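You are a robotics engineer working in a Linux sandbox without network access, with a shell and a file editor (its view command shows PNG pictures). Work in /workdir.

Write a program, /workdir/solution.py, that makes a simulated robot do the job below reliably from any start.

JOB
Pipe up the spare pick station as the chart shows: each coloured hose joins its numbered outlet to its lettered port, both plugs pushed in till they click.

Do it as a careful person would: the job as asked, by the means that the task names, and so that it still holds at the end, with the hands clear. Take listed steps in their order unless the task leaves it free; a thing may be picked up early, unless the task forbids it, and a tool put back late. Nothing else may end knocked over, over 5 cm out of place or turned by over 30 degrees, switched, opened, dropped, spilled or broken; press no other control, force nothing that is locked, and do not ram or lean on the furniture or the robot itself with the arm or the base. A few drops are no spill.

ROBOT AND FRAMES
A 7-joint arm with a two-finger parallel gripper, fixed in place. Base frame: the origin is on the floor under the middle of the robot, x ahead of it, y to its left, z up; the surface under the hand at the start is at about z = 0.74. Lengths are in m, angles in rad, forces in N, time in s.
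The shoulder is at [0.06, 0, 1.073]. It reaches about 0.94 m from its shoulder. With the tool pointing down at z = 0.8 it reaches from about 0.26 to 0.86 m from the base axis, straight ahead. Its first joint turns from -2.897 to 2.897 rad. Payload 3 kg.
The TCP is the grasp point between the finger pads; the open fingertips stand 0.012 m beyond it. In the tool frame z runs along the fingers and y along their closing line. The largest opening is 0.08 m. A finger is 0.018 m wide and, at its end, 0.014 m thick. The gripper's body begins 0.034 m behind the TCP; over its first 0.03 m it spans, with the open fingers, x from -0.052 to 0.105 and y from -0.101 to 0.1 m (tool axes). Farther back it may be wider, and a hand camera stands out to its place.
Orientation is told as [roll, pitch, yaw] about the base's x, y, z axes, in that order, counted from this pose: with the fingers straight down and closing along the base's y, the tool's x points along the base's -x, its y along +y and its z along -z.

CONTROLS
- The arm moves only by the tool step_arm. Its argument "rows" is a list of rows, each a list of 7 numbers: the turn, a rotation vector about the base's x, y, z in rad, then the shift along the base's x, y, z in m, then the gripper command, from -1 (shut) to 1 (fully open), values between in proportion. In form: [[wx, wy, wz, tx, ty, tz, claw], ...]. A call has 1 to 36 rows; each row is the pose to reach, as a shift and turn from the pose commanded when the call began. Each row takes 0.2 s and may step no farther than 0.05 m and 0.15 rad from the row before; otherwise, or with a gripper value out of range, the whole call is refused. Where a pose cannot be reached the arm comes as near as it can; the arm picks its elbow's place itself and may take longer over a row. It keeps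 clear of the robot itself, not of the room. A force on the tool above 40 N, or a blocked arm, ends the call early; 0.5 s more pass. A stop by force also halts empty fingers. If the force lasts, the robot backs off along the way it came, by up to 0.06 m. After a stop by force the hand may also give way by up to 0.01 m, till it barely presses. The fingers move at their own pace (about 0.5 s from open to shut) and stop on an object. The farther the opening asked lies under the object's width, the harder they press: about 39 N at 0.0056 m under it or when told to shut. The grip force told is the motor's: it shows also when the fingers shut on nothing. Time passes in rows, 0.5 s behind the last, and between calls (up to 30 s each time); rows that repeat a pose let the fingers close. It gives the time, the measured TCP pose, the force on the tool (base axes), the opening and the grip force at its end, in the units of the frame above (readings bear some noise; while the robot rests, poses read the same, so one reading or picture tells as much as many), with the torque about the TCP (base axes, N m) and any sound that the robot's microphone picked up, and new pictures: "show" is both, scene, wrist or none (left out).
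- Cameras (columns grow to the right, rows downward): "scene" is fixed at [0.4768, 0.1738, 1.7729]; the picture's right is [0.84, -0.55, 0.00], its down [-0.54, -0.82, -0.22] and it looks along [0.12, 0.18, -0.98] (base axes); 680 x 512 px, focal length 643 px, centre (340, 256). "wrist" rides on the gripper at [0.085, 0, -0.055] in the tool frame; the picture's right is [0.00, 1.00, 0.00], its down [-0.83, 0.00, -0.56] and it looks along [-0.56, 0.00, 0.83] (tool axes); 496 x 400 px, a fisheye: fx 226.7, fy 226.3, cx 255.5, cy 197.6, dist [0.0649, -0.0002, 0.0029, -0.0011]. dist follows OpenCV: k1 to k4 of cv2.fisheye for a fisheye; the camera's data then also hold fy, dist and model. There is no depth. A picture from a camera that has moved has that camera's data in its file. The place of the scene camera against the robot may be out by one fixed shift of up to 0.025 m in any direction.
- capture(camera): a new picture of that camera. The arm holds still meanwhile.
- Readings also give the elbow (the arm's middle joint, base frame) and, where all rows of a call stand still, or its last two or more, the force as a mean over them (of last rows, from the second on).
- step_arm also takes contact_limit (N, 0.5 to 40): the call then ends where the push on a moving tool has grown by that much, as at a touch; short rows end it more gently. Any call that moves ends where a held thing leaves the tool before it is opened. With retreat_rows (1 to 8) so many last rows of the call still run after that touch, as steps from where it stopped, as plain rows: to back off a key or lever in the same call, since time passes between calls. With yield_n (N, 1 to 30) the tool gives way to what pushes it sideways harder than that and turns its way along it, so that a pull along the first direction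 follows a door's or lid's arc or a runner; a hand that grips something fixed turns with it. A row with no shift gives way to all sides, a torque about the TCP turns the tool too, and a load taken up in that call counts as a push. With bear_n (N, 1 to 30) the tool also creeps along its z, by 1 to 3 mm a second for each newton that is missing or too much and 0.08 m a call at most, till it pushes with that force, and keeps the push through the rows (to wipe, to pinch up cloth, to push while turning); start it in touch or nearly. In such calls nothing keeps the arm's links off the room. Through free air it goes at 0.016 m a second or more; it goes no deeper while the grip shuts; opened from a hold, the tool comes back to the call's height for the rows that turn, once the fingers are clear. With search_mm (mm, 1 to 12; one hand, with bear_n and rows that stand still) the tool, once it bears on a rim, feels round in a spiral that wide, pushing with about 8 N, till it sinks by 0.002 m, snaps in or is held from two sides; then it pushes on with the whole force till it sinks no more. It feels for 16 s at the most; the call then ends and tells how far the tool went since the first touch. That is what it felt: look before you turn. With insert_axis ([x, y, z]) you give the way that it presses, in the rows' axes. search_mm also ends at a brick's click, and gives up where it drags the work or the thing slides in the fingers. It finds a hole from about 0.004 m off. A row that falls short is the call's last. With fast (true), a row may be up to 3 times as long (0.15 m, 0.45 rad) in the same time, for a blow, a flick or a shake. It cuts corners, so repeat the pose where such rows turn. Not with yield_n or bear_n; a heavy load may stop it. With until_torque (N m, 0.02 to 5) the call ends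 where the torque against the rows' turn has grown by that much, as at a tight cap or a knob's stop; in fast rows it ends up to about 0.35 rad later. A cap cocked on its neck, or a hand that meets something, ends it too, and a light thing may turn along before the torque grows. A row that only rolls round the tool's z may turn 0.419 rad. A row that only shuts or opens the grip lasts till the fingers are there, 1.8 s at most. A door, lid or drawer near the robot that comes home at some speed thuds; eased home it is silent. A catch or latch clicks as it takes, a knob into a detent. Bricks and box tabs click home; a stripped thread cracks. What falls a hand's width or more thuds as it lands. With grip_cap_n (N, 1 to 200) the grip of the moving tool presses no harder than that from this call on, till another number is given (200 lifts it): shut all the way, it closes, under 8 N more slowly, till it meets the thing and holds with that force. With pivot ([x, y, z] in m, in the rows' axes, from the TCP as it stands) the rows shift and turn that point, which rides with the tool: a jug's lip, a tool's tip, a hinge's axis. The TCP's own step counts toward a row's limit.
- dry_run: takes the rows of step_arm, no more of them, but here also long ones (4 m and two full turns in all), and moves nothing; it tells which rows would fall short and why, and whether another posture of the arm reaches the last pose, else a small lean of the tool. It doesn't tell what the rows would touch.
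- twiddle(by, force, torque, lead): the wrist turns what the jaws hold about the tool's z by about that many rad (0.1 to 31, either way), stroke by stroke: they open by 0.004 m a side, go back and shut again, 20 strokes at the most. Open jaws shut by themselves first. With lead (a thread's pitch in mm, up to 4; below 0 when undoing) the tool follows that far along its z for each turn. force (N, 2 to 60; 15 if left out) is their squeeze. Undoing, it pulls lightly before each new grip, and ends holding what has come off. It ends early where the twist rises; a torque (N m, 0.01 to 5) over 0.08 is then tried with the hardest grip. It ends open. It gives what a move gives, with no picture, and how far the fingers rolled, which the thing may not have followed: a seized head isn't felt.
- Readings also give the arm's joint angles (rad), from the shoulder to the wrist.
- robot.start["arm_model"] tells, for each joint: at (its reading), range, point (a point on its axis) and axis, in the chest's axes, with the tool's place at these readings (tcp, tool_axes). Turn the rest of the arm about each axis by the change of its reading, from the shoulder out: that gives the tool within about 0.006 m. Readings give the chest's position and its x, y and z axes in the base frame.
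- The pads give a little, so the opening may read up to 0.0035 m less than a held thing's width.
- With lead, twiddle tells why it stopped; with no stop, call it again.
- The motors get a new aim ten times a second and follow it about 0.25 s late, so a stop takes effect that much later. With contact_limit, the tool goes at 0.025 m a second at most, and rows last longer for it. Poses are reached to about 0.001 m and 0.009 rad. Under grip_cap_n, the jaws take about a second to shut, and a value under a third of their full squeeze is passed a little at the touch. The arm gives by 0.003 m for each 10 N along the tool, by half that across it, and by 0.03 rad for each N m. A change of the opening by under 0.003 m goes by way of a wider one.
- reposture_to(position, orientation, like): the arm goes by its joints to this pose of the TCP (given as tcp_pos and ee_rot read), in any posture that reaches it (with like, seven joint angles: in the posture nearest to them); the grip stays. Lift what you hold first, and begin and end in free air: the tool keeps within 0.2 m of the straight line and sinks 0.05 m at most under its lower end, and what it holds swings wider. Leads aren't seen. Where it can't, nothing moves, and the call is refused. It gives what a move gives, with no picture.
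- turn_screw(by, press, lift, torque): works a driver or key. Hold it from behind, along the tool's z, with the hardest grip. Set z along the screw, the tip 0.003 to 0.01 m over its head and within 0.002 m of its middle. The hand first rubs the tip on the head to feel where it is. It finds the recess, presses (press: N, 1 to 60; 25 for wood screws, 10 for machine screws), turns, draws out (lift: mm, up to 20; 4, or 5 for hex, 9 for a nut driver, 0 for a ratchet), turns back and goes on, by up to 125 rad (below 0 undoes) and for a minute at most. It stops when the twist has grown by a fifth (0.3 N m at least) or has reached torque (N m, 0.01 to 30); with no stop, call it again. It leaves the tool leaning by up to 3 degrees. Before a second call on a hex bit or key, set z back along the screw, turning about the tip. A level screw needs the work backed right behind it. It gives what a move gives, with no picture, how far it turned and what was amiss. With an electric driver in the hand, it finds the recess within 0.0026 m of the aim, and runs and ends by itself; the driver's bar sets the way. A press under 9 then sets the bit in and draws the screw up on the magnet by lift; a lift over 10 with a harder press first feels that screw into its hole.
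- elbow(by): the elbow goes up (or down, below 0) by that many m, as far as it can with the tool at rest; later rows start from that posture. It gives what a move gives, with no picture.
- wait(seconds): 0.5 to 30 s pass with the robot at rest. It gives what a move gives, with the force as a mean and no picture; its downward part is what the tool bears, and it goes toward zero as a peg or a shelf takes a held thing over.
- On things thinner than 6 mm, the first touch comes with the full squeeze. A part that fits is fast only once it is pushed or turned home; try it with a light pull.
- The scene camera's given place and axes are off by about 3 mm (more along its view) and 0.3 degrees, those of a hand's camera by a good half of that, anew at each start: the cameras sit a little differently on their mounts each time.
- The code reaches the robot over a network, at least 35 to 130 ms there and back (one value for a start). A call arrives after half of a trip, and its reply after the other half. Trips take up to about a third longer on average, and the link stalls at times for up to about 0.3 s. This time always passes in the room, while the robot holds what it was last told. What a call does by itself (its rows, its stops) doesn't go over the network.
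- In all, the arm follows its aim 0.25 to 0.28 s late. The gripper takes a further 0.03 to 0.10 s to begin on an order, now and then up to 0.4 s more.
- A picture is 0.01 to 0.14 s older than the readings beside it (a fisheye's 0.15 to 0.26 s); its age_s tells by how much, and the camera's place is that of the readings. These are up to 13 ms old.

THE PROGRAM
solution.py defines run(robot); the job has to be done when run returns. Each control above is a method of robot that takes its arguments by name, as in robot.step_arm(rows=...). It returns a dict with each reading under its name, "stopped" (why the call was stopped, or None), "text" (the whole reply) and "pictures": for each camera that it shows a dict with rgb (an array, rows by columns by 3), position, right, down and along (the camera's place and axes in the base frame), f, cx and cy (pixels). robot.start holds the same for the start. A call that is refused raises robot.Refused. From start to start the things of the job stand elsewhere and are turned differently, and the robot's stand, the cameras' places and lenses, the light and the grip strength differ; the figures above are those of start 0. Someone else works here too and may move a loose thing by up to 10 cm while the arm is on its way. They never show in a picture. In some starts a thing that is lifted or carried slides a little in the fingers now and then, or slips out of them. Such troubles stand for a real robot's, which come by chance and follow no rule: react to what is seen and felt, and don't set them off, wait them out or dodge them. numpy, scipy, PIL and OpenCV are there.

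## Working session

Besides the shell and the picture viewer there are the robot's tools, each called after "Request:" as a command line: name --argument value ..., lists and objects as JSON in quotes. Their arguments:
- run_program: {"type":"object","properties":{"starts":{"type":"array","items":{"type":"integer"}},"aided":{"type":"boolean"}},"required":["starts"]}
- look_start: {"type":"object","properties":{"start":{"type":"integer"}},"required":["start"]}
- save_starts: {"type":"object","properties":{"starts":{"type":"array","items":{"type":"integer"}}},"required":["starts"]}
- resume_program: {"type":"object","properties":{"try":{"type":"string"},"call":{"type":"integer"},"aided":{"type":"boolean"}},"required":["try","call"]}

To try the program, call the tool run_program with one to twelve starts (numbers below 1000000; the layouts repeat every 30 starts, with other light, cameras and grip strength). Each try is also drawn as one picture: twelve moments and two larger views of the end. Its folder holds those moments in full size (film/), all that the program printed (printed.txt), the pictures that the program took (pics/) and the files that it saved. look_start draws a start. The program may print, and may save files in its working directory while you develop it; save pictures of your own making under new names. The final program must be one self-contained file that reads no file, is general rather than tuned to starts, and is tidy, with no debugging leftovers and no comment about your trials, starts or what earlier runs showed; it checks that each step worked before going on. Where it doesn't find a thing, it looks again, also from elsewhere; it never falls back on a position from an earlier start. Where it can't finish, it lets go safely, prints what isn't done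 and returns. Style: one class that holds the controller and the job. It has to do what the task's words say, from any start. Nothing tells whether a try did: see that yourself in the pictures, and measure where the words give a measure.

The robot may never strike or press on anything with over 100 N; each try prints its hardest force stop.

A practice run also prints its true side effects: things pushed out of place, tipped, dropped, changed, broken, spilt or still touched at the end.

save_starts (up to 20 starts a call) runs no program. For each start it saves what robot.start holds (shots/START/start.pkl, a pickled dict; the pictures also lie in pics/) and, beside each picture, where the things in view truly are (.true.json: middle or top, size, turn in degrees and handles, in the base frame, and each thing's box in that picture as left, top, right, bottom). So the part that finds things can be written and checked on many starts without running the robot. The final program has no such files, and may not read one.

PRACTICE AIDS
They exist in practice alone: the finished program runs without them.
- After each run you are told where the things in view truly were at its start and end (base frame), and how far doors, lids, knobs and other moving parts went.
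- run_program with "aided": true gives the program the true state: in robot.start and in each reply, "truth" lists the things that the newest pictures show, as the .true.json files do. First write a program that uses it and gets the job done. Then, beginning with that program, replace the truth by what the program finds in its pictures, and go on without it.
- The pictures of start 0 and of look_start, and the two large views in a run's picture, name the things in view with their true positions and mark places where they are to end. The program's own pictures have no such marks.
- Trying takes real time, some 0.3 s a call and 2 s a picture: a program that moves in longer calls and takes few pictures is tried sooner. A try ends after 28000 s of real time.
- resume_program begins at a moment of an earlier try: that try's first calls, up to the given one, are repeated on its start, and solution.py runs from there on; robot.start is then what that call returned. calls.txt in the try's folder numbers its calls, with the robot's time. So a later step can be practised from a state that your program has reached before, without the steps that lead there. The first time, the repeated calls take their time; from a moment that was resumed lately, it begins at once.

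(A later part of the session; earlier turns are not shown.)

```bash
cd /workdir && sed -n 1,420p solution.py
```

```text
"""Pipes up the pick station: five hoses, each from its numbered outlet to its lettered port.

The hand camera measures the station and reads the chart. Each hose is taken by one plug, lifted clear and plugged in
so that its other end comes to lie beside the station; then that end is fetched. A plug is held at a slant, which lets
the hand stand it upright, and is pushed home by feel until it clicks.
"""
import contextlib
import itertools

import cv2
import numpy as np
from scipy.optimize import least_squares
from scipy.spatial.transform import Rotation

UP = np.array([0.0, 0.0, 1.0])

# The hoses' colours, as the logarithms of red, green and blue less their mean.
TINTS = {"blue": (-0.63, -0.01, 0.64), "red": (0.75, -0.35, -0.40),
         "green": (-0.40, 0.52, -0.12), "yellow": (0.52, 0.31, -0.83)}
COLOURS = [*TINTS, "black"]

# The station's frame: u to the right, v toward the chart, z above the floor. Directions are in degrees from u.
TABLE_Z, LABEL_Z = 0.740, 0.7502
SOCKETS = {
    "1": (-0.080, 0.05, 0.7993), "2": (-0.040, 0.05, 0.7993), "3": (0.0, 0.05, 0.7993),
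    "4": (0.040, 0.05, 0.7993), "5": (0.080, 0.05, 0.7993),
    "A": (-0.130, -0.05, 0.7972), "B": (-0.075, -0.05, 0.7972), "C": (0.0, -0.05, 0.7911),
    "D": (0.070, -0.05, 0.7932), "E": (0.110, -0.05, 0.7932),
}
HOLES = np.array(list(SOCKETS.values()))
LABELS = np.array([(u, v - 0.033, LABEL_Z) for u, v, _ in HOLES])
# What the hand keeps clear of, as boxes: (u from, u to, v from, v to, top).
FIXTURES = [
    (-0.370, 0.900, -0.165, 0.600, TABLE_Z), (-0.165, 0.165, -0.103, 0.106, 0.750),  # table and plate
    (-0.105, 0.105, 0.033, 0.095, 0.786), (-0.122, 0.122, 0.042, 0.058, 0.776),  # valve block
    (-0.146, -0.035, -0.066, -0.034, 0.785), (-0.015, 0.035, -0.066, -0.034, 0.777),  # cylinder and vacuum
    (0.055, 0.148, -0.066, -0.034, 0.779),  # gripper
    (-0.900, -0.395, -0.300, 0.600, 0.778), (-0.900, -0.470, -0.200, 0.600, 0.850),  # the bench on the left
    (0.440, 0.900, -0.165, 0.000, 0.792), (0.460, 0.900, 0.000, 0.600, 0.850),  # things on the right
]
CHART_WIDTH, CHART_SLOPE, CHART_TOP = 0.42, 0.5, 1.01
# The circles that stand for the sockets in the chart's diagram, across and up from the middle of the chart's foot.
CIRCLES = {name: (0.8 * u - 0.062, 0.190 if name.isdigit() else 0.084) for name, (u, _, _) in SOCKETS.items()}
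# How the hand camera measures the station: (u aimed at, distance, yaw from the arm's bearing, tilt).
STATION_VIEWS = [(0.05, 0.21, -1.2, -0.2), (0.0, 0.18, 0.0, 0.1), (0.0, 0.18, 0.8, -0.3), (0.0, 0.21, 2.0, 0.0)]
# The map of the table on which plugs are looked for, and the places from which it is seen.
MAP_CELL = 0.001
MAP_US, MAP_VS = np.arange(-0.46, 0.52, MAP_CELL), np.arange(-0.22, 0.40, MAP_CELL)
ON_TABLE = ((MAP_US > -0.365) & (MAP_US < 0.43) & (MAP_VS > -0.163)[:, None]
            & ((abs(MAP_US) > 0.17) | (abs(MAP_VS) > 0.11)[:, None]))
SURVEYS = [(0.24, 0.03), (-0.24, 0.03), (0.10, 0.13), (0.20, -0.08), (0.06, -0.10),
           (-0.20, -0.08), (-0.10, 0.13), (-0.06, -0.10)]

# The sockets in an order that leaves the hand room, each with the direction in which the hand leans there.
LEANS = {"1": 45, "2": 45, "A": 320, "B": 315, "D": 285, "E": 300, "3": 45, "4": 45, "5": 45, "C": 285}
# The direction in which a hose's free end is laid out from the socket that takes its first plug.
TRAILS = {"1": 200, "2": 162, "3": 5, "4": 34, "5": -38, "A": 162, "B": 200, "C": -38, "D": 34, "E": 5}
TRAIL = 0.21  # from the socket to the free plug once it lies
TOUCHDOWN = 0.28  # from the socket to where that plug first meets the table
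HANG = 0.065  # how far aside of the hand it hangs
SPREAD = 100  # the least angle between the hand's lean and the hanging hose at which they keep clear of each other
ATTEMPTS, ROUNDS = 7, 3

# A plug along its axis, measured from the middle of its coloured body: (from, to, radius).
NOSE, BODY, COLLAR = (0.010, 0.022, 0.003), (-0.010, 0.010, 0.0062), (-0.017, -0.010, 0.0045)
STUB = (-0.024, -0.017, 0.002)
LYING_Z = TABLE_Z + 0.006
SEATED_DEPTH = 0.0117
PLUG_WIDTHS = (0.008, 0.0135)  # the openings that a held plug gives
SLANTS = np.radians([44, 51, 40])  # between the fingers and the plug; the last is for sockets at the end of the reach
STEEP = np.radians(64)  # between the fingers and the table where a plug is put down
GRIP = 0.0075  # from the TCP to the body's middle, along the plug
GRIP_ERRORS = [(-0.003, 0.0035), (-0.0035, 0.0045), (-0.0045, 0.0055)]  # allowed at the first, second and third grip
# Where to feel for a socket's hole, along the hand's lean and across it, the likeliest first.
PROBES = sorted(((0.0018 * (i + j % 2 / 2), 0.0016 * j) for i in range(-4, 4) for j in (-1, 0, 1)),
                key=lambda probe: np.hypot(probe[0] - 0.0001, 2.5 * probe[1]))[:13]

# The robot.
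SHOULDER = np.array([0.06, 0.0, 1.073])
ARM_LENGTH = 0.7194  # from the shoulder to the wrist, stretched
LEAST_SPARE = 0.008  # of that length, which no move uses up
TOOL_DOWN = np.diag([-1.0, 1.0, -1.0])
YAW_MIDDLE = np.radians(20)  # of the wrist's range, counted from the arm's bearing
CRUISE_Z = 1.0
AJAR = 0.019
TOUCH = 12  # the push in N at which the hand stops when it comes down on something
CAMERA_AT = np.array([0.085, 0.0, -0.055])
CAMERA_ALONG = np.array([-0.56, 0.0, 0.828])
# The hand in the tool frame: (half width, outline in x and z).
HAND_PARTS = [
    (0.101, [(-0.021, -0.034), (0.021, -0.034), (0.030, -0.107), (-0.030, -0.107)]),
    (0.012, [(-0.030, -0.046), (-0.052, -0.046), (-0.052, -0.086), (-0.030, -0.086)]),
    (0.014, [(0.073, -0.063), (0.097, -0.047), (0.112, -0.070), (0.088, -0.087)]),
    (0.045, [(-0.045, -0.107), (0.045, -0.107), (0.060, -0.300), (-0.060, -0.300)]),
]
FINGER_CORNER = np.array([0.009, 0.0, 0.012])
FINGER_OUTLINE = [(-0.009, 0.012), (0.009, 0.012), (0.009, -0.034), (-0.009, -0.034)]
# The wrist's housing is a cylinder that stands behind the hand and to one side of it.
WRIST_BEHIND, WRIST_ASIDE, WRIST_ENDS, WRIST_RADIUS = 0.207, 0.088, (-0.04, 0.10), 0.05


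def unit(v):
    v = np.asarray(v, float)
    return v / np.maximum(np.linalg.norm(v, axis=-1, keepdims=True), 1e-12)


def turn(vector):
    return Rotation.from_rotvec(vector).as_matrix()


def turn_between(first, second):
    return Rotation.from_matrix(second @ first.T).as_rotvec()


def heading(angle):
    return np.array([np.cos(angle), np.sin(angle), 0.0])


def tool_axes(yaw, tilt):
    """Fingers down, then tipped toward the heading yaw; the camera is on the side away from it."""
    return turn([0, 0, yaw]) @ turn([0, -tilt, 0]) @ TOOL_DOWN


def wrap(angle):
    return (angle + np.pi) % (2 * np.pi) - np.pi


def bearing(place):
    """The direction in which a place lies from the shoulder."""
    return np.arctan2(place[1], place[0] - SHOULDER[0])


def yaw_and_tilt(place, axes):
    """A tool pose as a yaw within the wrist's range, followed by a rotation vector that tips the fingers."""
    rotation = axes @ TOOL_DOWN
    *_, z, w = Rotation.from_matrix(rotation).as_quat()
    middle = bearing(place) + YAW_MIDDLE
    yaw = middle + wrap(2 * np.arctan2(z, w) - middle)
    return yaw, turn_between(np.eye(3), turn(-yaw * UP) @ rotation)


def yaw_margin(place, axes):
    """How far a pose is from the yaw at which the wrist has to go round the other way."""
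    return np.pi - abs(yaw_and_tilt(place, axes)[0] - bearing(place) - YAW_MIDDLE)


def spare_reach(place, axes):
    """How much farther the arm could stretch at a pose."""
    x, y, z = (place - SHOULDER) @ axes
    return ARM_LENGTH - np.hypot(np.hypot(x, y) - WRIST_ASIDE, z - WRIST_BEHIND)


def drawn_in(place, axes, spare):
    """A pose moved toward the robot as far as it takes to leave the arm so much reach to spare."""
    for _ in range(4):
        place = place - max(spare - spare_reach(place, axes), 0) * heading(bearing(place))
    return place, axes


def upright(place, axes, height):
    """The pose over a place with the fingers straight down, or as near to it as is easy to reach."""
    yaw = np.clip(yaw_and_tilt(place, axes)[0], bearing(place) - 1.95, bearing(place) + 3.52)
    return drawn_in(np.r_[place[:2], height], turn(yaw * UP) @ TOOL_DOWN, 0.03)


def sidelong(place, axes):
    """A tipped pose swung away from pointing outward, to where the wrist can follow the tipping."""
    return turn(max(1.48 + bearing(place) - yaw_and_tilt(place, axes)[0], 0) * UP) @ axes


def wrist_roll(place, axes):
    """About the angle that the arm's last joint has at a pose."""
    flange = place - WRIST_BEHIND * axes[:, 2]
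    out, left = heading(bearing(flange)), heading(bearing(flange) + np.pi / 2)
    radius = (flange - SHOULDER) @ out
    x, y, _ = ((0.6 - 2.1 * radius) * out + (1.5 - radius) * UP - 0.23 * (axes[:, 2] @ left) * left) @ axes
    return -np.arctan2(y, x)


def shell(outline, left, right, gap=0.006):
    """Points all over the rim of an outline in x and z, drawn out along y."""
    corners = np.array(outline)
    rim = np.vstack([np.linspace(a, b, 2 + int(np.linalg.norm(b - a) / gap))
                     for a, b in zip(corners, np.roll(corners, -1, 0))])
    return np.array([(x, y, z) for y in np.linspace(left, right, 2 + int(abs(right - left) / gap)) for x, z in rim])


HAND = np.vstack([shell(outline, -half, half) for half, outline in HAND_PARTS])
FINGER = shell(FINGER_OUTLINE, 0, 0.014, 0.003)
FINGER[:, 1] = AJAR / 2 + FINGER[:, 1] * np.interp(FINGER[:, 2], [-0.022, -0.006], [1.86, 1.0])
FINGERS = np.vstack([FINGER, FINGER * [1, -1, 1]])


def project(view, points):
    """Pixel places of points in the base frame; those behind the camera land outside the picture."""
    c = (np.asarray(points, float) - view["position"]) @ view["axes"].T
    if view["dist"] is None:
        scale = 1.0 / np.maximum(c[..., 2], 1e-4)
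    else:
        radius = np.maximum(np.hypot(c[..., 0], c[..., 1]), 1e-9)
        angle = np.minimum(np.arctan2(radius, c[..., 2]), 1.9)
        scale = angle * np.polyval([*view["dist"][::-1], 1.0], angle ** 2) / radius
    return c[..., :2] * scale[..., None] * view["focal"] + view["centre"]


def sample(view, points, image=None):
    """The picture's values at a grid of points."""
    pixels = project(view, points).astype(np.float32)
    source = view["rgb"] if image is None else image
    return cv2.remap(source, pixels[..., 0], pixels[..., 1], cv2.INTER_LINEAR)


def grid(origin, across, along, xs, ys):
    return origin + xs[None, :, None] * across + ys[:, None, None] * along


def peak(score):
    """Column and row of a score map's top, to a fraction of a cell; None if it lies on the rim."""
    j, i = np.unravel_index(score.argmax(), score.shape)
    if not (0 < i < score.shape[1] - 1 and 0 < j < score.shape[0] - 1):
        return None
    shift = [0.5 * (a - c) / min(a - 2 * b + c, -1e-9) for a, b, c in (score[j, i - 1:i + 2], score[j - 1:j + 2, i])]
    return np.array([i, j]) + shift


def paint(patch, colour, cell):
    """How much of each pixel (0 to 1) is of a hose's colour; cell is a pixel's size in m."""
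    if colour == "black":
        bright = patch.max(2) + 2
        size = 2 * int(0.011 / cell) + 1
        ground = cv2.morphologyEx(cv2.blur(bright, (size // 5, size // 5)), cv2.MORPH_CLOSE, np.ones((size, size)))
        return np.clip((0.92 - bright / ground) / 0.6, 0, 1)
    shade = np.log(patch + 4)
    chroma = shade - shade.mean(2, keepdims=True)
    tint = np.array(TINTS[colour], np.float32)
    strength = chroma @ tint / np.linalg.norm(tint)
    likeness = strength / (np.linalg.norm(chroma, axis=2) + 1e-3)
    return np.clip(strength / np.linalg.norm(tint), 0, 1) * np.clip((likeness - 0.8) / 0.12, 0, 1)


class PipeUp:
    def __init__(self, robot):
        self.robot = robot
        self.now = robot.start
        self.aim = (self.position, self.axes)
        self.opening = 0.08
        self.mount_error = np.zeros(6)
        self.origin = None
        self.frame = None
        self.chart = None
        self.piping = {}
        self.seated = set()
        self.clutter = np.zeros(ON_TABLE.shape, np.uint8)
        self.room_maps = [np.ones(ON_TABLE.shape)] * 2
        self.held = None
        self.clicked = False
        self.popped = False
        self.failed_grasps = []
        self.used_spots = []

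    # ------------------------------------------------------------------ motion

    @property
    def position(self):
        return np.array(self.now["tcp_pos"], float)

    @property
    def axes(self):
        return Rotation.from_euler("xyz", self.now["ee_rot"]).as_matrix() @ TOOL_DOWN

    @property
    def force(self):
        return np.array(self.now.get("mean force", self.now["ft_force"]), float)

    def rows(self, poses):
        start, start_axes = self.aim
        claw = float(np.clip(self.opening / 0.04 - 1, -1, 1))
        rows, last = [], np.zeros(3)
        for place, axes in poses:
            short = turn_between(start_axes, axes)
            last = min(short, short - 2 * np.pi * unit(short), key=lambda vector: np.linalg.norm(vector - last))
            rows.append([*last.tolist(), *(place - start).tolist(), claw])
        return rows

    def send(self, poses, **options):
        """One call of step_arm through the given poses. Tells whether it ran to its end."""
        self.step(poses, **options)
        self.aim = poses[-1]
        free = np.linalg.norm(self.force) < 2.5
        if free and not self.now["stopped"] and np.linalg.norm(self.position - self.aim[0]) > 0.002:
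            self.step([self.aim])
        arrived = not self.now["stopped"] and not (free and np.linalg.norm(self.position - self.aim[0]) > 0.015)
        if free or self.now["stopped"]:
            self.aim = (self.position, self.axes)
        return arrived and "leant on" not in self.now["text"]

    def step(self, poses, **options):
        self.now = self.robot.step_arm(rows=self.rows(poses), **options)
        heard = str(self.now.get("heard"))
        self.clicked = (self.clicked or "snap" in heard) and "pop" not in heard
        self.popped = self.popped or "pop" in heard

    def path(self, waypoints, step, swing):
        """Poses through the waypoints that never turn the wrist past its end stop."""
        poses, place = [], self.aim[0]
        yaw, tilt = yaw_and_tilt(*self.aim)
        for goal, goal_axes in waypoints:
            goal_yaw, goal_tilt = yaw_and_tilt(goal, goal_axes)
            angle = np.hypot(goal_yaw - yaw, np.linalg.norm(goal_tilt - tilt))
            count = int(np.ceil(max(np.linalg.norm(goal - place) / step, angle / swing) - 1e-6))
            for k in np.linspace(0, 1, count + 1)[1:]:
                axes = turn((yaw + k * (goal_yaw - yaw)) * UP) @ turn(tilt + k * (goal_tilt - tilt)) @ TOOL_DOWN
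                poses.append((place + k * (goal - place), axes))
            place, yaw, tilt = goal, goal_yaw, goal_tilt
        return poses or [self.aim]

    def reaches(self, waypoints):
        if min(spare_reach(*pose) for pose in self.path(waypoints, 0.04, 0.15)) < LEAST_SPARE:
            return False
        try:
            return "would fall short" not in self.robot.dry_run(rows=self.rows(self.path(waypoints, 0.3, 0.6)[:36]))
        except self.robot.Refused:
            return False

    def follow(self, waypoints, step=0.034, swing=0.11, rest=0, **options):
        poses = [drawn_in(*pose, LEAST_SPARE) for pose in self.path(waypoints, step, swing)]
        poses += [poses[-1]] * rest
        return all(self.send(poses[k:k + 24], **options) for k in range(0, len(poses), 24))

    def go(self, place, axes=None, **options):
        return self.follow([(np.asarray(place, float), self.aim[1] if axes is None else axes)], **options)

    def creep_in(self, waypoints):
        """Follows waypoints, and goes the last leg slowly and no farther than to a touch."""
        return self.follow(waypoints[:-1], step=0.03) and self.go(*waypoints[-1], rest=1, contact_limit=TOUCH)

    def nudge(self, rise):
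        self.send([(self.aim[0] + rise * UP, self.aim[1])] * 3)

    def set_opening(self, opening, rows=3, **options):
        self.opening = opening
        self.send([self.aim] * rows, **options)

    def over(self, place, axes, near=0.1):
        """Waypoints to a pose; a long way or a wide turn is made upright, at a height that clears the hoses."""
        start, start_axes = self.aim
        swing = abs(yaw_and_tilt(start, start_axes)[0] - yaw_and_tilt(place, axes)[0])
        if np.linalg.norm((place - start)[:2]) < near and swing < 0.7:
            return [(place, axes)]
        height = max(start[2], place[2], CRUISE_Z)
        return [(np.r_[start[:2], max(start[2], 0.93)], start_axes), upright(start, start_axes, height),
                upright(place, axes, height), (np.r_[place[:2], max(place[2], 0.93)], axes), (place, axes)]

    def rise(self):
        place, axes = self.aim
        self.follow([(np.r_[place[:2], max(place[2], 0.93)], axes), upright(place, axes, CRUISE_Z + 0.06)], rest=1)

    def straighten(self):
        """Rises and brings a swung-out elbow or a flipped wrist back to the plain posture."""
        joints = self.now["joint angles"]
        if abs(joints[2]) < 0.45 and abs(joints[4]) < 1.2 and joints[5] > 0:
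            return
        self.go(np.r_[self.aim[0][:2], max(self.aim[0][2], CRUISE_Z + 0.04)])
        place, axes = upright(*self.aim, self.aim[0][2])
        like = [bearing(place), 0.2, 0.0, 2.0, 0.0, 0.9, bearing(place) - yaw_and_tilt(place, axes)[0]]
        with contextlib.suppress(self.robot.Refused):
            self.now = self.robot.reposture_to(
                position=place.tolist(), like=[float(angle) for angle in like],
                orientation=Rotation.from_matrix(axes @ TOOL_DOWN).as_euler("xyz").tolist())
            self.aim = (self.position, self.axes)

    def raise_elbow(self):
        if abs(self.now["joint angles"][2]) > 0.45:
            with contextlib.suppress(self.robot.Refused):
                self.now = self.robot.elbow(by=0.2)
                self.aim = (self.position, self.axes)

    def gap(self, points, floor=0.0):
        """How near points come to the chart, the seated plugs and the fixtures that stand higher than floor."""
        boxes = FIXTURES + [(u - 0.008, u + 0.008, v - 0.008, v + 0.008, z) for u, v, z in HOLES]
        boxes += [(u - 0.005, u + 0.005, v - 0.005, v + 0.005, z + 0.028) for u, v, z in map(SOCKETS.get, self.seated)]
        across, back, z = ((points - self.chart[0]) @ self.chart[1]).T
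        gaps = [np.max([(CHART_SLOPE * z - back) / np.hypot(1, CHART_SLOPE), z + TABLE_Z - CHART_TOP,
                        abs(across) - CHART_WIDTH / 2], axis=0).min() - 0.008]
        u, v, z = self.to_station(points).T
        for left, right, front, back, top in (box for box in boxes if box[4] > floor):
            outside = np.array([np.maximum(left - u, u - right), np.maximum(front - v, v - back), z - top])
            gaps.append((np.linalg.norm(np.maximum(outside, 0), axis=0) + np.minimum(outside.max(0), 0)).min())
        return min(gaps)

    def clearance(self, place, axes, slack=0.0):
        """The room round the hand at a pose; its fingers stand ajar, may go down to the table and need slack less."""
        return min(self.gap(place + HAND @ axes.T), self.gap(place + FINGERS @ axes.T, TABLE_Z) + slack)

    def wrist_clearance(self, place, axes, roll):
        """The room round the wrist's housing at a pose, with the last joint at the angle roll."""
        spine = np.array([(WRIST_ASIDE, along, -WRIST_BEHIND) for along in np.linspace(*WRIST_ENDS, 12)])
        return self.gap(place + spine @ (axes @ turn(-roll * UP)).T) - WRIST_RADIUS

    # ----------------------------------------------------------------- cameras

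    def view_of(self, picture):
        axes = Rotation.from_matrix([picture["right"], picture["down"], picture["along"]]).as_matrix()
        fisheye = picture.get("model") == "fisheye"
        rgb = np.asarray(picture["rgb"], np.float32)
        shade = np.log(rgb[rgb.min(2) >= np.median(rgb.min(2))] + 4)
        cast = np.exp(np.median(shade - shade.mean(1, keepdims=True), axis=0))
        view = {"rgb": rgb / cast, "given": (np.array(picture["position"], float), axes),
                "focal": np.array([picture["f"], picture.get("fy", picture["f"])], float),
                "centre": np.array([picture["cx"], picture["cy"]], float),
                "dist": np.array(picture["dist"], float) if fisheye else None,
                "tool": (self.position, self.axes), "width": self.now["gripper_width"]}
        return self.remount(view, self.mount_error if fisheye else np.zeros(6))

    @staticmethod
    def remount(view, error):
        place, axes = view["given"]
        return {**view, "position": place + axes.T @ error[:3], "axes": turn(error[3:]) @ axes}

    def look(self, camera="wrist"):
```

Request:
run_program --starts '[222,223,224,225,226,227,228,229,230,231,232,233]'

```text
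start 222: the program ran to its end; ended at 809 s after 493 calls; force stops 0; side effects: none; picture: runs/051_start222/film.png
truly, at the start (base frame, m): blue air hose middle [0.255, 0.399, 0.743]; blue hose plug middle [0.358, 0.497, 0.746], turned -44.0 degrees; blue hose plug middle [0.159, 0.295, 0.746], turned -45.0 degrees; red air hose middle [0.69, 0.089, 0.743]; red hose plug middle [0.811, 0.163, 0.746], turned -61.0 degrees; red hose plug middle [0.564, 0.024, 0.746], turned -61.0 degrees; green air hose middle [0.255, 0.517, 0.743]; green hose plug middle [0.348, 0.624, 0.746], turned -39.0 degrees; green hose plug middle [0.169, 0.404, 0.746], turned -39.0 degrees; yellow air hose middle [0.591, 0.123, 0.743]; yellow hose plug middle [0.685, 0.229, 0.746], turned -44.0 degrees; yellow hose plug middle [0.49, 0.024, 0.746], turned -44.0 degrees; black air hose middle [0.237, 0.439, 0.743]; black hose plug middle [0.333, 0.543, 0.746], turned -41.0 degrees; black hose plug middle [0.148, 0.329, 0.746], turned -41.0 degrees; control box middle [0.682, -0.187, 0.765], turned -48.0 degrees
truly, at the end (base frame, m): blue air hose middle [0.335, 0.294, 0.825]; blue hose plug middle [0.317, 0.239, 0.806], turned -157.0 degrees; blue hose plug middle [0.384, 0.313, 0.808], turned 112.0 degrees; red air hose middle [0.341, 0.266, 0.853]; red hose plug middle [0.278, 0.278, 0.806], turned -153.0 degrees; red hose plug middle [0.412, 0.285, 0.808], turned 111.0 degrees; green air hose middle [0.415, 0.184, 0.847]; green hose plug middle [0.44, 0.257, 0.808], turned 22.0 degrees; green hose plug middle [0.448, 0.108, 0.802], turned 8.0 degrees; yellow air hose middle [0.447, 0.194, 0.877]; yellow hose plug middle [0.468, 0.228, 0.808], turned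 -22.0 degrees; yellow hose plug middle [0.419, 0.137, 0.802], turned -7.0 degrees; black air hose middle [0.44, 0.169, 0.847]; black hose plug middle [0.37, 0.186, 0.8], turned 81.0 degrees; black hose plug middle [0.497, 0.2, 0.808], turned 114.0 degrees
All five hoses are plugged in as charted.

start 223: the program ran to its end; ended at 739 s after 491 calls; force stops 0; side effects: none; picture: runs/051_start223/film.png
truly, at the start (base frame, m): blue air hose middle [0.46, 0.516, 0.743]; blue hose plug middle [0.564, 0.612, 0.746], turned -45.0 degrees; blue hose plug middle [0.363, 0.413, 0.746], turned -45.0 degrees; red air hose middle [0.81, 0.118, 0.743]; red hose plug middle [0.879, 0.242, 0.746], turned -31.0 degrees; red hose plug middle [0.733, 0.0, 0.746], turned -31.0 degrees; green air hose middle [0.347, 0.538, 0.744]; green hose plug middle [0.454, 0.631, 0.746], turned -46.0 degrees; green hose plug middle [0.247, 0.439, 0.746], turned -47.0 degrees; yellow air hose middle [0.731, 0.15, 0.743]; yellow hose plug middle [0.791, 0.278, 0.746], turned -27.0 degrees; yellow hose plug middle [0.662, 0.026, 0.746], turned -27.0 degrees; black air hose middle [0.403, 0.576, 0.743]; black hose plug middle [0.481, 0.694, 0.746], turned -31.0 degrees; black hose plug middle [0.334, 0.452, 0.746], turned -32.0 degrees
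truly, at the end (base frame, m): blue air hose middle [0.462, 0.366, 0.857]; blue hose plug middle [0.458, 0.309, 0.807], turned -113.0 degrees; blue hose plug middle [0.525, 0.384, 0.808], turned 112.0 degrees; red air hose middle [0.483, 0.372, 0.872]; red hose plug middle [0.419, 0.349, 0.806], turned -148.0 degrees; red hose plug middle [0.553, 0.356, 0.808], turned 112.0 degrees; green air hose middle [0.555, 0.254, 0.847]; green hose plug middle [0.582, 0.327, 0.808], turned 17.0 degrees; green hose plug middle [0.589, 0.179, 0.803], turned 8.0 degrees; yellow air hose middle [0.584, 0.261, 0.879]; yellow hose plug middle [0.61, 0.299, 0.808], turned -38.0 degrees; yellow hose plug middle [0.561, 0.207, 0.802], turned -7.0 degrees; black air hose middle [0.574, 0.286, 0.868]; black hose plug middle [0.511, 0.257, 0.8], turned 127.0 degrees; black hose plug middle [0.638, 0.271, 0.808], turned 99.0 degrees
All five hoses are plugged in as charted.

start 224: the program ran to its end; ended at 797 s after 513 calls; force stops 0; side effects: none; picture: runs/051_start224/film.png
truly, at the start (base frame, m): blue air hose middle [0.385, 0.509, 0.743]; blue hose plug middle [0.487, 0.607, 0.746], turned -44.0 degrees; blue hose plug middle [0.289, 0.404, 0.746], turned -44.0 degrees; red air hose middle [0.745, 0.133, 0.743]; red hose plug middle [0.863, 0.211, 0.746], turned -59.0 degrees; red hose plug middle [0.622, 0.064, 0.746], turned -59.0 degrees; green air hose middle [0.345, 0.65, 0.743]; green hose plug middle [0.447, 0.748, 0.746], turned -44.0 degrees; green hose plug middle [0.25, 0.545, 0.746], turned -44.0 degrees; yellow air hose middle [0.687, 0.217, 0.743]; yellow hose plug middle [0.774, 0.328, 0.746], turned -40.0 degrees; yellow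 hose plug middle [0.593, 0.111, 0.746], turned -40.0 degrees; black air hose middle [0.347, 0.555, 0.743]; black hose plug middle [0.432, 0.669, 0.746], turned -35.0 degrees; black hose plug middle [0.27, 0.436, 0.746], turned -35.0 degrees
truly, at the end (base frame, m): blue air hose middle [0.43, 0.409, 0.852]; blue hose plug middle [0.423, 0.346, 0.806], turned -149.0 degrees; blue hose plug middle [0.49, 0.419, 0.809], turned 112.0 degrees; red air hose middle [0.444, 0.421, 0.855]; red hose plug middle [0.384, 0.385, 0.807], turned -149.0 degrees; red hose plug middle [0.518, 0.391, 0.808], turned 111.0 degrees; green air hose middle [0.522, 0.29, 0.854]; green hose plug middle [0.547, 0.363, 0.808], turned 23.0 degrees; green hose plug middle [0.554, 0.215, 0.803], turned 6.0 degrees; yellow air hose middle [0.558, 0.297, 0.878]; yellow hose plug middle [0.575, 0.334, 0.808], turned -47.0 degrees; yellow hose plug middle [0.526, 0.243, 0.802], turned -7.0 degrees; black air hose middle [0.534, 0.281, 0.87]; black hose plug middle [0.476, 0.292, 0.801], turned 129.0 degrees; black hose plug middle [0.603, 0.306, 0.808], turned 114.0 degrees
All five hoses are plugged in as charted.

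start 225: the program ran to its end; ended at 870 s after 567 calls; force stops 0; side effects: none; picture: runs/051_start225/film.png
truly, at the start (base frame, m): blue air hose middle [0.436, 0.503, 0.743]; blue hose plug middle [0.538, 0.601, 0.746], turned -44.0 degrees; blue hose plug middle [0.34, 0.398, 0.746], turned -44.0 degrees; red air hose middle [0.803, 0.12, 0.743]; red hose plug middle [0.902, 0.221, 0.746], turned -47.0 degrees; red hose plug middle [0.696, 0.027, 0.746], turned -47.0 degrees; green air hose middle [0.359, 0.582, 0.743]; green hose plug middle [0.467, 0.675, 0.746], turned -47.0 degrees; green hose plug middle [0.258, 0.483, 0.746], turned -48.0 degrees; yellow air hose middle [0.706, 0.151, 0.743]; yellow hose plug middle [0.789, 0.266, 0.746], turned -38.0 degrees; yellow hose plug middle [0.615, 0.043, 0.746], turned -38.0 degrees; black air hose middle [0.354, 0.51, 0.743]; black hose plug middle [0.466, 0.595, 0.746], turned -51.0 degrees; black hose plug middle [0.247, 0.417, 0.746], turned -51.0 degrees
truly, at the end (base frame, m): blue air hose middle [0.474, 0.369, 0.866]; blue hose plug middle [0.458, 0.31, 0.806], turned -130.0 degrees; blue hose plug middle [0.525, 0.384, 0.808], turned 111.0 degrees; red air hose middle [0.482, 0.376, 0.868]; red hose plug middle [0.419, 0.349, 0.806], turned -151.0 degrees; red hose plug middle [0.554, 0.356, 0.808], turned 113.0 degrees; green air hose middle [0.556, 0.258, 0.848]; green hose plug middle [0.581, 0.327, 0.808], turned -23.0 degrees; green hose plug middle [0.589, 0.179, 0.802], turned 7.0 degrees; yellow air hose middle [0.584, 0.275, 0.871]; yellow hose plug middle [0.61, 0.299, 0.808], turned -82.0 degrees; yellow hose plug middle [0.561, 0.207, 0.802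], turned -8.0 degrees; black air hose middle [0.567, 0.255, 0.873]; black hose plug middle [0.511, 0.257, 0.8], turned 132.0 degrees; black hose plug middle [0.638, 0.271, 0.808], turned 99.0 degrees
All five hoses are plugged in as charted.

start 226: the program ran to its end; ended at 1099 s after 697 calls; force stops 0; side effects: none; picture: runs/051_start226/film.png
truly, at the start (base frame, m): blue air hose middle [0.332, 0.375, 0.743]; blue hose plug middle [0.421, 0.486, 0.746], turned -37.0 degrees; blue hose plug middle [0.242, 0.266, 0.746], turned -46.0 degrees; red air hose middle [0.67, -0.03, 0.743]; red hose plug middle [0.732, 0.098, 0.746], turned -28.0 degrees; red hose plug middle [0.6, -0.152, 0.746], turned -28.0 degrees; green air hose middle [0.299, 0.505, 0.743]; green hose plug middle [0.403, 0.6, 0.746], turned -45.0 degrees; green hose plug middle [0.201, 0.402, 0.746], turned -46.0 degrees; yellow air hose middle [0.609, 0.07, 0.743]; yellow hose plug middle [0.694, 0.184, 0.746], turned -39.0 degrees; yellow hose plug middle [0.517, -0.037, 0.746], turned -39.0 degrees; black air hose middle [0.368, 0.433, 0.746]; black hose plug middle [0.5, 0.478, 0.746], turned -74.0 degrees; black hose plug middle [0.255, 0.352, 0.746], turned -49.0 degrees; control box middle [0.718, -0.223, 0.765], turned -48.0 degrees
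truly, at the end (base frame, m): blue air hose middle [0.356, 0.26, 0.857]; blue hose plug middle [0.352, 0.204, 0.806], turned -112.0 degrees; blue hose plug middle [0.419, 0.278, 0.808], turned 111.0 degrees; red air hose middle [0.377, 0.256, 0.877]; red hose plug middle [0.447, 0.25, 0.808], turned -67.0 degrees; red hose plug middle [0.313, 0.243, 0.807], turned 39.0 degrees; green air hose middle [0.45, 0.15, 0.848]; green hose plug middle [0.476, 0.221, 0.808], turned 22.0 degrees; green hose plug middle [0.483, 0.073, 0.802], turned 8.0 degrees; yellow air hose middle [0.488, 0.156, 0.877]; yellow hose plug middle [0.504, 0.193, 0.808], turned -25.0 degrees; yellow hose plug middle [0.455, 0.101, 0.802], turned -7.0 degrees; black air hose middle [0.459, 0.144, 0.865]; black hose plug middle [0.532, 0.165, 0.808], turned -115.0 degrees; black hose plug middle [0.405, 0.15, 0.8], turned 13.0 degrees
All five hoses are plugged in as charted.

start 227: the program ran to its end; ended at 766 s after 480 calls; force stops 0; side effects: none; picture: runs/051_start227/film.png
truly, at the start (base frame, m): blue air hose middle [0.294, 0.358, 0.743]; blue hose plug middle [0.397, 0.455, 0.746], turned -45.0 degrees; blue hose plug middle [0.197, 0.255, 0.746], turned -45.0 degrees; red air hose middle [0.691, -0.005, 0.743]; red hose plug middle [0.806, 0.078, 0.746], turned -56.0 degrees; red hose plug middle [0.571, -0.08, 0.746], turned -56.0 degrees; green air hose middle [0.235, 0.435, 0.743]; green hose plug middle [0.341, 0.53, 0.746], turned -46.0 degrees; green hose plug middle [0.137, 0.334, 0.746], turned -46.0 degrees; yellow air hose middle [0.67, 0.09, 0.743]; yellow hose plug middle [0.784, 0.174, 0.746], turned -55.0 degrees; yellow hose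 plug middle [0.551, 0.013, 0.746], turned -55.0 degrees; black air hose middle [0.271, 0.405, 0.743]; black hose plug middle [0.379, 0.497, 0.746], turned -47.0 degrees; black hose plug middle [0.17, 0.305, 0.746], turned -47.0 degrees; piping chart middle [0.647, 0.48, 0.873], turned -55.0 degrees
truly, at the end (base frame, m): blue air hose middle [0.355, 0.264, 0.849]; blue hose plug middle [0.352, 0.204, 0.806], turned -111.0 degrees; blue hose plug middle [0.419, 0.278, 0.809], turned 112.0 degrees; red air hose middle [0.37, 0.276, 0.848]; red hose plug middle [0.313, 0.243, 0.806], turned -151.0 degrees; red hose plug middle [0.447, 0.25, 0.808], turned 113.0 degrees; green air hose middle [0.448, 0.148, 0.845]; green hose plug middle [0.475, 0.221, 0.809], turned 23.0 degrees; green hose plug middle [0.483, 0.073, 0.802], turned 6.0 degrees; yellow air hose middle [0.493, 0.153, 0.877]; yellow hose plug middle [0.504, 0.193, 0.808], turned -21.0 degrees; yellow hose plug middle [0.455, 0.101, 0.803], turned -8.0 degrees; black air hose middle [0.472, 0.131, 0.844]; black hose plug middle [0.406, 0.151, 0.8], turned 127.0 degrees; black hose plug middle [0.532, 0.165, 0.809], turned 112.0 degrees
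All five hoses are plugged in as charted.

start 228: the program ran to its end; ended at 906 s after 616 calls; force stops 0; side effects: none; picture: runs/051_start228/film.png
truly, at the start (base frame, m): blue air hose middle [0.274, 0.441, 0.743]; blue hose plug middle [0.381, 0.532, 0.746], turned -48.0 degrees; blue hose plug middle [0.172, 0.342, 0.746], turned -48.0 degrees; red air hose middle [0.684, 0.191, 0.743]; red hose plug middle [0.763, 0.308, 0.746], turned -36.0 degrees; red hose plug middle [0.598, 0.078, 0.746], turned -36.0 degrees; green air hose middle [0.237, 0.605, 0.743]; green hose plug middle [0.343, 0.699, 0.746], turned -46.0 degrees; green hose plug middle [0.138, 0.504, 0.746], turned -46.0 degrees; yellow air hose middle [0.615, 0.145, 0.743]; yellow hose plug middle [0.663, 0.278, 0.746], turned -22.0 degrees; yellow hose plug middle [0.558, 0.016, 0.746], turned -22.0 degrees; black air hose middle [0.242, 0.49, 0.743]; black hose plug middle [0.337, 0.594, 0.746], turned -40.0 degrees; black hose plug middle [0.153, 0.379, 0.746], turned -41.0 degrees
truly, at the end (base frame, m): blue air hose middle [0.323, 0.371, 0.854]; blue hose plug middle [0.317, 0.31, 0.806], turned -128.0 degrees; blue hose plug middle [0.383, 0.384, 0.808], turned 113.0 degrees; red air hose middle [0.341, 0.382, 0.862]; red hose plug middle [0.278, 0.349, 0.806], turned -129.0 degrees; red hose plug middle [0.412, 0.356, 0.809], turned 112.0 degrees; green air hose middle [0.416, 0.256, 0.849]; green hose plug middle [0.441, 0.327, 0.808], turned 24.0 degrees; green hose plug middle [0.448, 0.179, 0.802], turned 8.0 degrees; yellow air hose middle [0.455, 0.262, 0.877]; yellow hose plug middle [0.47, 0.299, 0.809], turned -27.0 degrees; yellow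 hose plug middle [0.419, 0.207, 0.802], turned -9.0 degrees; black air hose middle [0.436, 0.238, 0.847]; black hose plug middle [0.37, 0.257, 0.8], turned 128.0 degrees; black hose plug middle [0.496, 0.271, 0.809], turned 113.0 degrees
All five hoses are plugged in as charted.

start 229: the program ran to its end; ended at 827 s after 529 calls; force stops 1, the hardest at 40 N; side effects: none; picture: runs/051_start229/film.png
truly, at the start (base frame, m): blue air hose middle [0.342, 0.422, 0.743]; blue hose plug middle [0.436, 0.527, 0.746], turned -40.0 degrees; blue hose plug middle [0.254, 0.311, 0.746], turned -40.0 degrees; red air hose middle [0.69, -0.021, 0.743]; red hose plug middle [0.776, 0.092, 0.746], turned -40.0 degrees; red hose plug middle [0.596, -0.126, 0.746], turned -40.0 degrees; green air hose middle [0.237, 0.445, 0.743]; green hose plug middle [0.334, 0.548, 0.746], turned -41.0 degrees; green hose plug middle [0.148, 0.335, 0.746], turned -41.0 degrees; yellow air hose middle [0.616, 0.079, 0.743]; yellow hose plug middle [0.685, 0.203, 0.746], turned -31.0 degrees; yellow hose plug middle [0.54, -0.04, 0.746], turned -31.0 degrees; black air hose middle [0.275, 0.411, 0.743]; black hose plug middle [0.376, 0.509, 0.746], turned -44.0 degrees; black hose plug middle [0.18, 0.306, 0.746], turned -44.0 degrees; folded teal t-shirt middle [0.044, 0.677, 0.788], turned -45.0 degrees
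truly, at the end (base frame, m): blue air hose middle [0.374, 0.24, 0.879]; blue hose plug middle [0.352, 0.203, 0.806], turned -148.0 degrees; blue hose plug middle [0.419, 0.278, 0.808], turned 111.0 degrees; red air hose middle [0.377, 0.253, 0.877]; red hose plug middle [0.313, 0.243, 0.806], turned -152.0 degrees; red hose plug middle [0.447, 0.25, 0.808], turned 112.0 degrees; green air hose middle [0.452, 0.151, 0.848]; green hose plug middle [0.476, 0.221, 0.808], turned 23.0 degrees; green hose plug middle [0.483, 0.073, 0.802], turned 8.0 degrees; yellow air hose middle [0.486, 0.16, 0.877]; yellow hose plug middle [0.504, 0.193, 0.808], turned -41.0 degrees; yellow hose plug middle [0.455, 0.101, 0.803], turned -7.0 degrees; black air hose middle [0.474, 0.132, 0.846]; black hose plug middle [0.405, 0.151, 0.8], turned 127.0 degrees; black hose plug middle [0.532, 0.165, 0.808], turned 113.0 degrees
All five hoses are plugged in as charted.

start 230: the program ran to its end; ended at 767 s after 476 calls; force stops 0; side effects: none; picture: runs/051_start230/film.png
truly, at the start (base frame, m): blue air hose middle [0.386, 0.371, 0.743]; blue hose plug middle [0.489, 0.468, 0.746], turned -45.0 degrees; blue hose plug middle [0.289, 0.268, 0.746], turned -45.0 degrees; red air hose middle [0.775, -0.02, 0.743]; red hose plug middle [0.855, 0.096, 0.746], turned -37.0 degrees; red hose plug middle [0.686, -0.131, 0.746], turned -37.0 degrees; green air hose middle [0.332, 0.476, 0.743]; green hose plug middle [0.44, 0.568, 0.746], turned -48.0 degrees; green hose plug middle [0.231, 0.377, 0.746], turned -48.0 degrees; yellow air hose middle [0.72, 0.069, 0.743]; yellow hose plug middle [0.827, 0.162, 0.746], turned -51.0 degrees; yellow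 hose plug middle [0.607, -0.016, 0.746], turned -51.0 degrees; black air hose middle [0.334, 0.394, 0.743]; black hose plug middle [0.427, 0.501, 0.746], turned -39.0 degrees; black hose plug middle [0.248, 0.281, 0.746], turned -39.0 degrees
truly, at the end (base frame, m): blue air hose middle [0.429, 0.265, 0.849]; blue hose plug middle [0.423, 0.204, 0.806], turned -116.0 degrees; blue hose plug middle [0.49, 0.278, 0.808], turned 113.0 degrees; red air hose middle [0.45, 0.278, 0.86]; red hose plug middle [0.518, 0.25, 0.808], turned -67.0 degrees; red hose plug middle [0.385, 0.243, 0.806], turned 43.0 degrees; green air hose middle [0.52, 0.149, 0.846]; green hose plug middle [0.546, 0.222, 0.809], turned 19.0 degrees; green hose plug middle [0.554, 0.073, 0.803], turned 8.0 degrees; yellow air hose middle [0.558, 0.157, 0.877]; yellow hose plug middle [0.574, 0.193, 0.809], turned -22.0 degrees; yellow hose plug middle [0.526, 0.101, 0.802], turned -6.0 degrees; black air hose middle [0.542, 0.132, 0.846]; black hose plug middle [0.476, 0.151, 0.8], turned 173.0 degrees; black hose plug middle [0.603, 0.165, 0.808], turned 114.0 degrees
All five hoses are plugged in as charted.

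start 231: the program ran to its end; ended at 764 s after 500 calls; force stops 0; side effects: none; picture: runs/051_start231/film.png
truly, at the start (base frame, m): blue air hose middle [0.396, 0.422, 0.743]; blue hose plug middle [0.498, 0.52, 0.746], turned -43.0 degrees; blue hose plug middle [0.302, 0.316, 0.746], turned -43.0 degrees; red air hose middle [0.794, 0.11, 0.743]; red hose plug middle [0.916, 0.182, 0.746], turned -62.0 degrees; red hose plug middle [0.667, 0.048, 0.746], turned -62.0 degrees; green air hose middle [0.453, 0.492, 0.744]; green hose plug middle [0.548, 0.597, 0.746], turned -41.0 degrees; green hose plug middle [0.373, 0.377, 0.746], turned -33.0 degrees; yellow air hose middle [0.688, 0.128, 0.743]; yellow hose plug middle [0.763, 0.248, 0.746], turned -34.0 degrees; yellow hose plug middle [0.606, 0.013, 0.746], turned -34.0 degrees; black air hose middle [0.412, 0.516, 0.743]; black hose plug middle [0.512, 0.617, 0.746], turned -43.0 degrees; black hose plug middle [0.319, 0.409, 0.746], turned -43.0 degrees
truly, at the end (base frame, m): blue air hose middle [0.441, 0.332, 0.869]; blue hose plug middle [0.423, 0.274, 0.807], turned -152.0 degrees; blue hose plug middle [0.49, 0.349, 0.808], turned 113.0 degrees; red air hose middle [0.446, 0.339, 0.869]; red hose plug middle [0.384, 0.313, 0.806], turned -132.0 degrees; red hose plug middle [0.518, 0.32, 0.808], turned 112.0 degrees; green air hose middle [0.525, 0.221, 0.859]; green hose plug middle [0.547, 0.292, 0.808], turned 0.0 degrees; green hose plug middle [0.554, 0.144, 0.802], turned 8.0 degrees; yellow air hose middle [0.56, 0.225, 0.877]; yellow hose plug middle [0.575, 0.264, 0.808], turned -22.0 degrees; yellow hose plug middle [0.526, 0.172, 0.802],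 turned -8.0 degrees; black air hose middle [0.533, 0.209, 0.868]; black hose plug middle [0.476, 0.222, 0.8], turned 132.0 degrees; black hose plug middle [0.603, 0.236, 0.808], turned 113.0 degrees
All five hoses are plugged in as charted.

start 232: the program ran to its end; ended at 804 s after 538 calls; force stops 0; side effects: none; picture: runs/051_start232/film.png
truly, at the start (base frame, m): blue air hose middle [0.316, 0.373, 0.743]; blue hose plug middle [0.428, 0.459, 0.746], turned -50.0 degrees; blue hose plug middle [0.21, 0.279, 0.746], turned -51.0 degrees; red air hose middle [0.687, 0.097, 0.744]; red hose plug middle [0.759, 0.219, 0.746], turned -33.0 degrees; red hose plug middle [0.608, -0.021, 0.746], turned -30.0 degrees; green air hose middle [0.288, 0.488, 0.743]; green hose plug middle [0.381, 0.595, 0.746], turned -39.0 degrees; green hose plug middle [0.202, 0.375, 0.746], turned -39.0 degrees; yellow air hose middle [0.651, 0.043, 0.743]; yellow hose plug middle [0.758, 0.136, 0.746], turned -51.0 degrees; yellow hose plug middle [0.538, -0.042, 0.746], turned -51.0 degrees; black air hose middle [0.298, 0.409, 0.743]; black hose plug middle [0.409, 0.497, 0.746], turned -50.0 degrees; black hose plug middle [0.193, 0.315, 0.746], turned -50.0 degrees; piping chart middle [0.653, 0.481, 0.873], turned -38.0 degrees
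truly, at the end (base frame, m): blue air hose middle [0.366, 0.267, 0.859]; blue hose plug middle [0.352, 0.204, 0.806], turned -158.0 degrees; blue hose plug middle [0.419, 0.278, 0.809], turned 113.0 degrees; red air hose middle [0.376, 0.262, 0.868]; red hose plug middle [0.313, 0.243, 0.806], turned -152.0 degrees; red hose plug middle [0.447, 0.25, 0.808], turned 113.0 degrees; green air hose middle [0.456, 0.151, 0.862]; green hose plug middle [0.475, 0.222, 0.808], turned 23.0 degrees; green hose plug middle [0.483, 0.073, 0.802], turned 12.0 degrees; yellow air hose middle [0.464, 0.173, 0.864]; yellow hose plug middle [0.504, 0.193, 0.808], turned -66.0 degrees; yellow hose plug middle [0.455, 0.102, 0.802], turned -5.0 degrees; black air hose middle [0.461, 0.182, 0.862]; black hose plug middle [0.406, 0.151, 0.8], turned 84.0 degrees; black hose plug middle [0.532, 0.165, 0.809], turned 112.0 degrees
All five hoses are plugged in as charted.

start 233: the program ran to its end; ended at 741 s after 478 calls; force stops 0; side effects: none; picture: runs/051_start233/film.png
truly, at the start (base frame, m): blue air hose middle [0.315, 0.442, 0.743]; blue hose plug middle [0.418, 0.538, 0.746], turned -45.0 degrees; blue hose plug middle [0.218, 0.338, 0.746], turned -45.0 degrees; red air hose middle [0.702, 0.047, 0.743]; red hose plug middle [0.807, 0.142, 0.746], turned -50.0 degrees; red hose plug middle [0.59, -0.04, 0.746], turned -50.0 degrees; green air hose middle [0.248, 0.519, 0.743]; green hose plug middle [0.357, 0.611, 0.746], turned -48.0 degrees; green hose plug middle [0.147, 0.421, 0.746], turned -48.0 degrees; yellow air hose middle [0.688, 0.155, 0.743]; yellow hose plug middle [0.797, 0.245, 0.746], turned -52.0 degrees; yellow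 hose plug middle [0.573, 0.072, 0.746], turned -52.0 degrees; black air hose middle [0.333, 0.515, 0.743]; black hose plug middle [0.438, 0.609, 0.746], turned -46.0 degrees; black hose plug middle [0.234, 0.414, 0.746], turned -46.0 degrees; control box middle [0.718, -0.152, 0.765], turned -48.0 degrees
truly, at the end (base frame, m): blue air hose middle [0.363, 0.33, 0.86]; blue hose plug middle [0.352, 0.274, 0.806], turned -126.0 degrees; blue hose plug middle [0.419, 0.349, 0.808], turned 112.0 degrees; red air hose middle [0.382, 0.322, 0.876]; red hose plug middle [0.313, 0.313, 0.806], turned -108.0 degrees; red hose plug middle [0.448, 0.32, 0.808], turned 112.0 degrees; green air hose middle [0.451, 0.219, 0.851]; green hose plug middle [0.476, 0.292, 0.808], turned 22.0 degrees; green hose plug middle [0.483, 0.144, 0.802], turned 10.0 degrees; yellow air hose middle [0.487, 0.226, 0.877]; yellow hose plug middle [0.504, 0.264, 0.808], turned -22.0 degrees; yellow hose plug middle [0.455, 0.172, 0.802], turned -8.0 degrees; black air hose middle [0.464, 0.208, 0.868]; black hose plug middle [0.405, 0.222, 0.8], turned 131.0 degrees; black hose plug middle [0.532, 0.236, 0.808], turned 113.0 degrees
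All five hoses are plugged in as charted.
```

View /workdir/runs/051_start229/film.png

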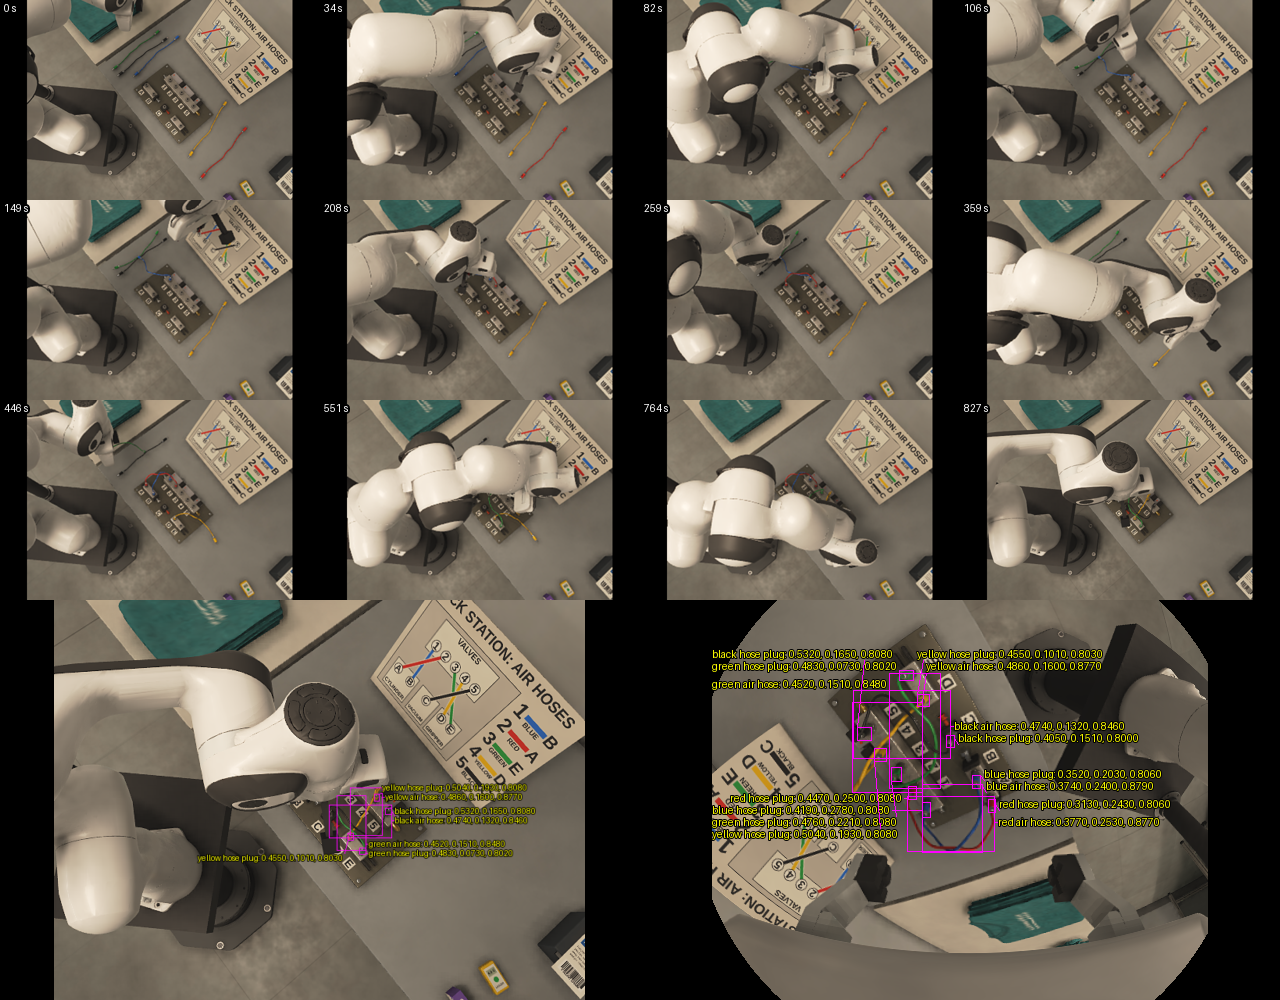

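```bash
cd /workdir; ls runs/051_start229 | head; grep -n -i "stop\|force" runs/051_start229/calls.txt | head -20; head -5 runs/051_start229/calls.txt
```

```text
calls.txt
film
film.png
pics
printed.txt
solution.py
1 4.3 s step_arm
2 4.3 s capture
3 8.1 s step_arm
4 8.9 s step_arm
5 9.0 s capture
```

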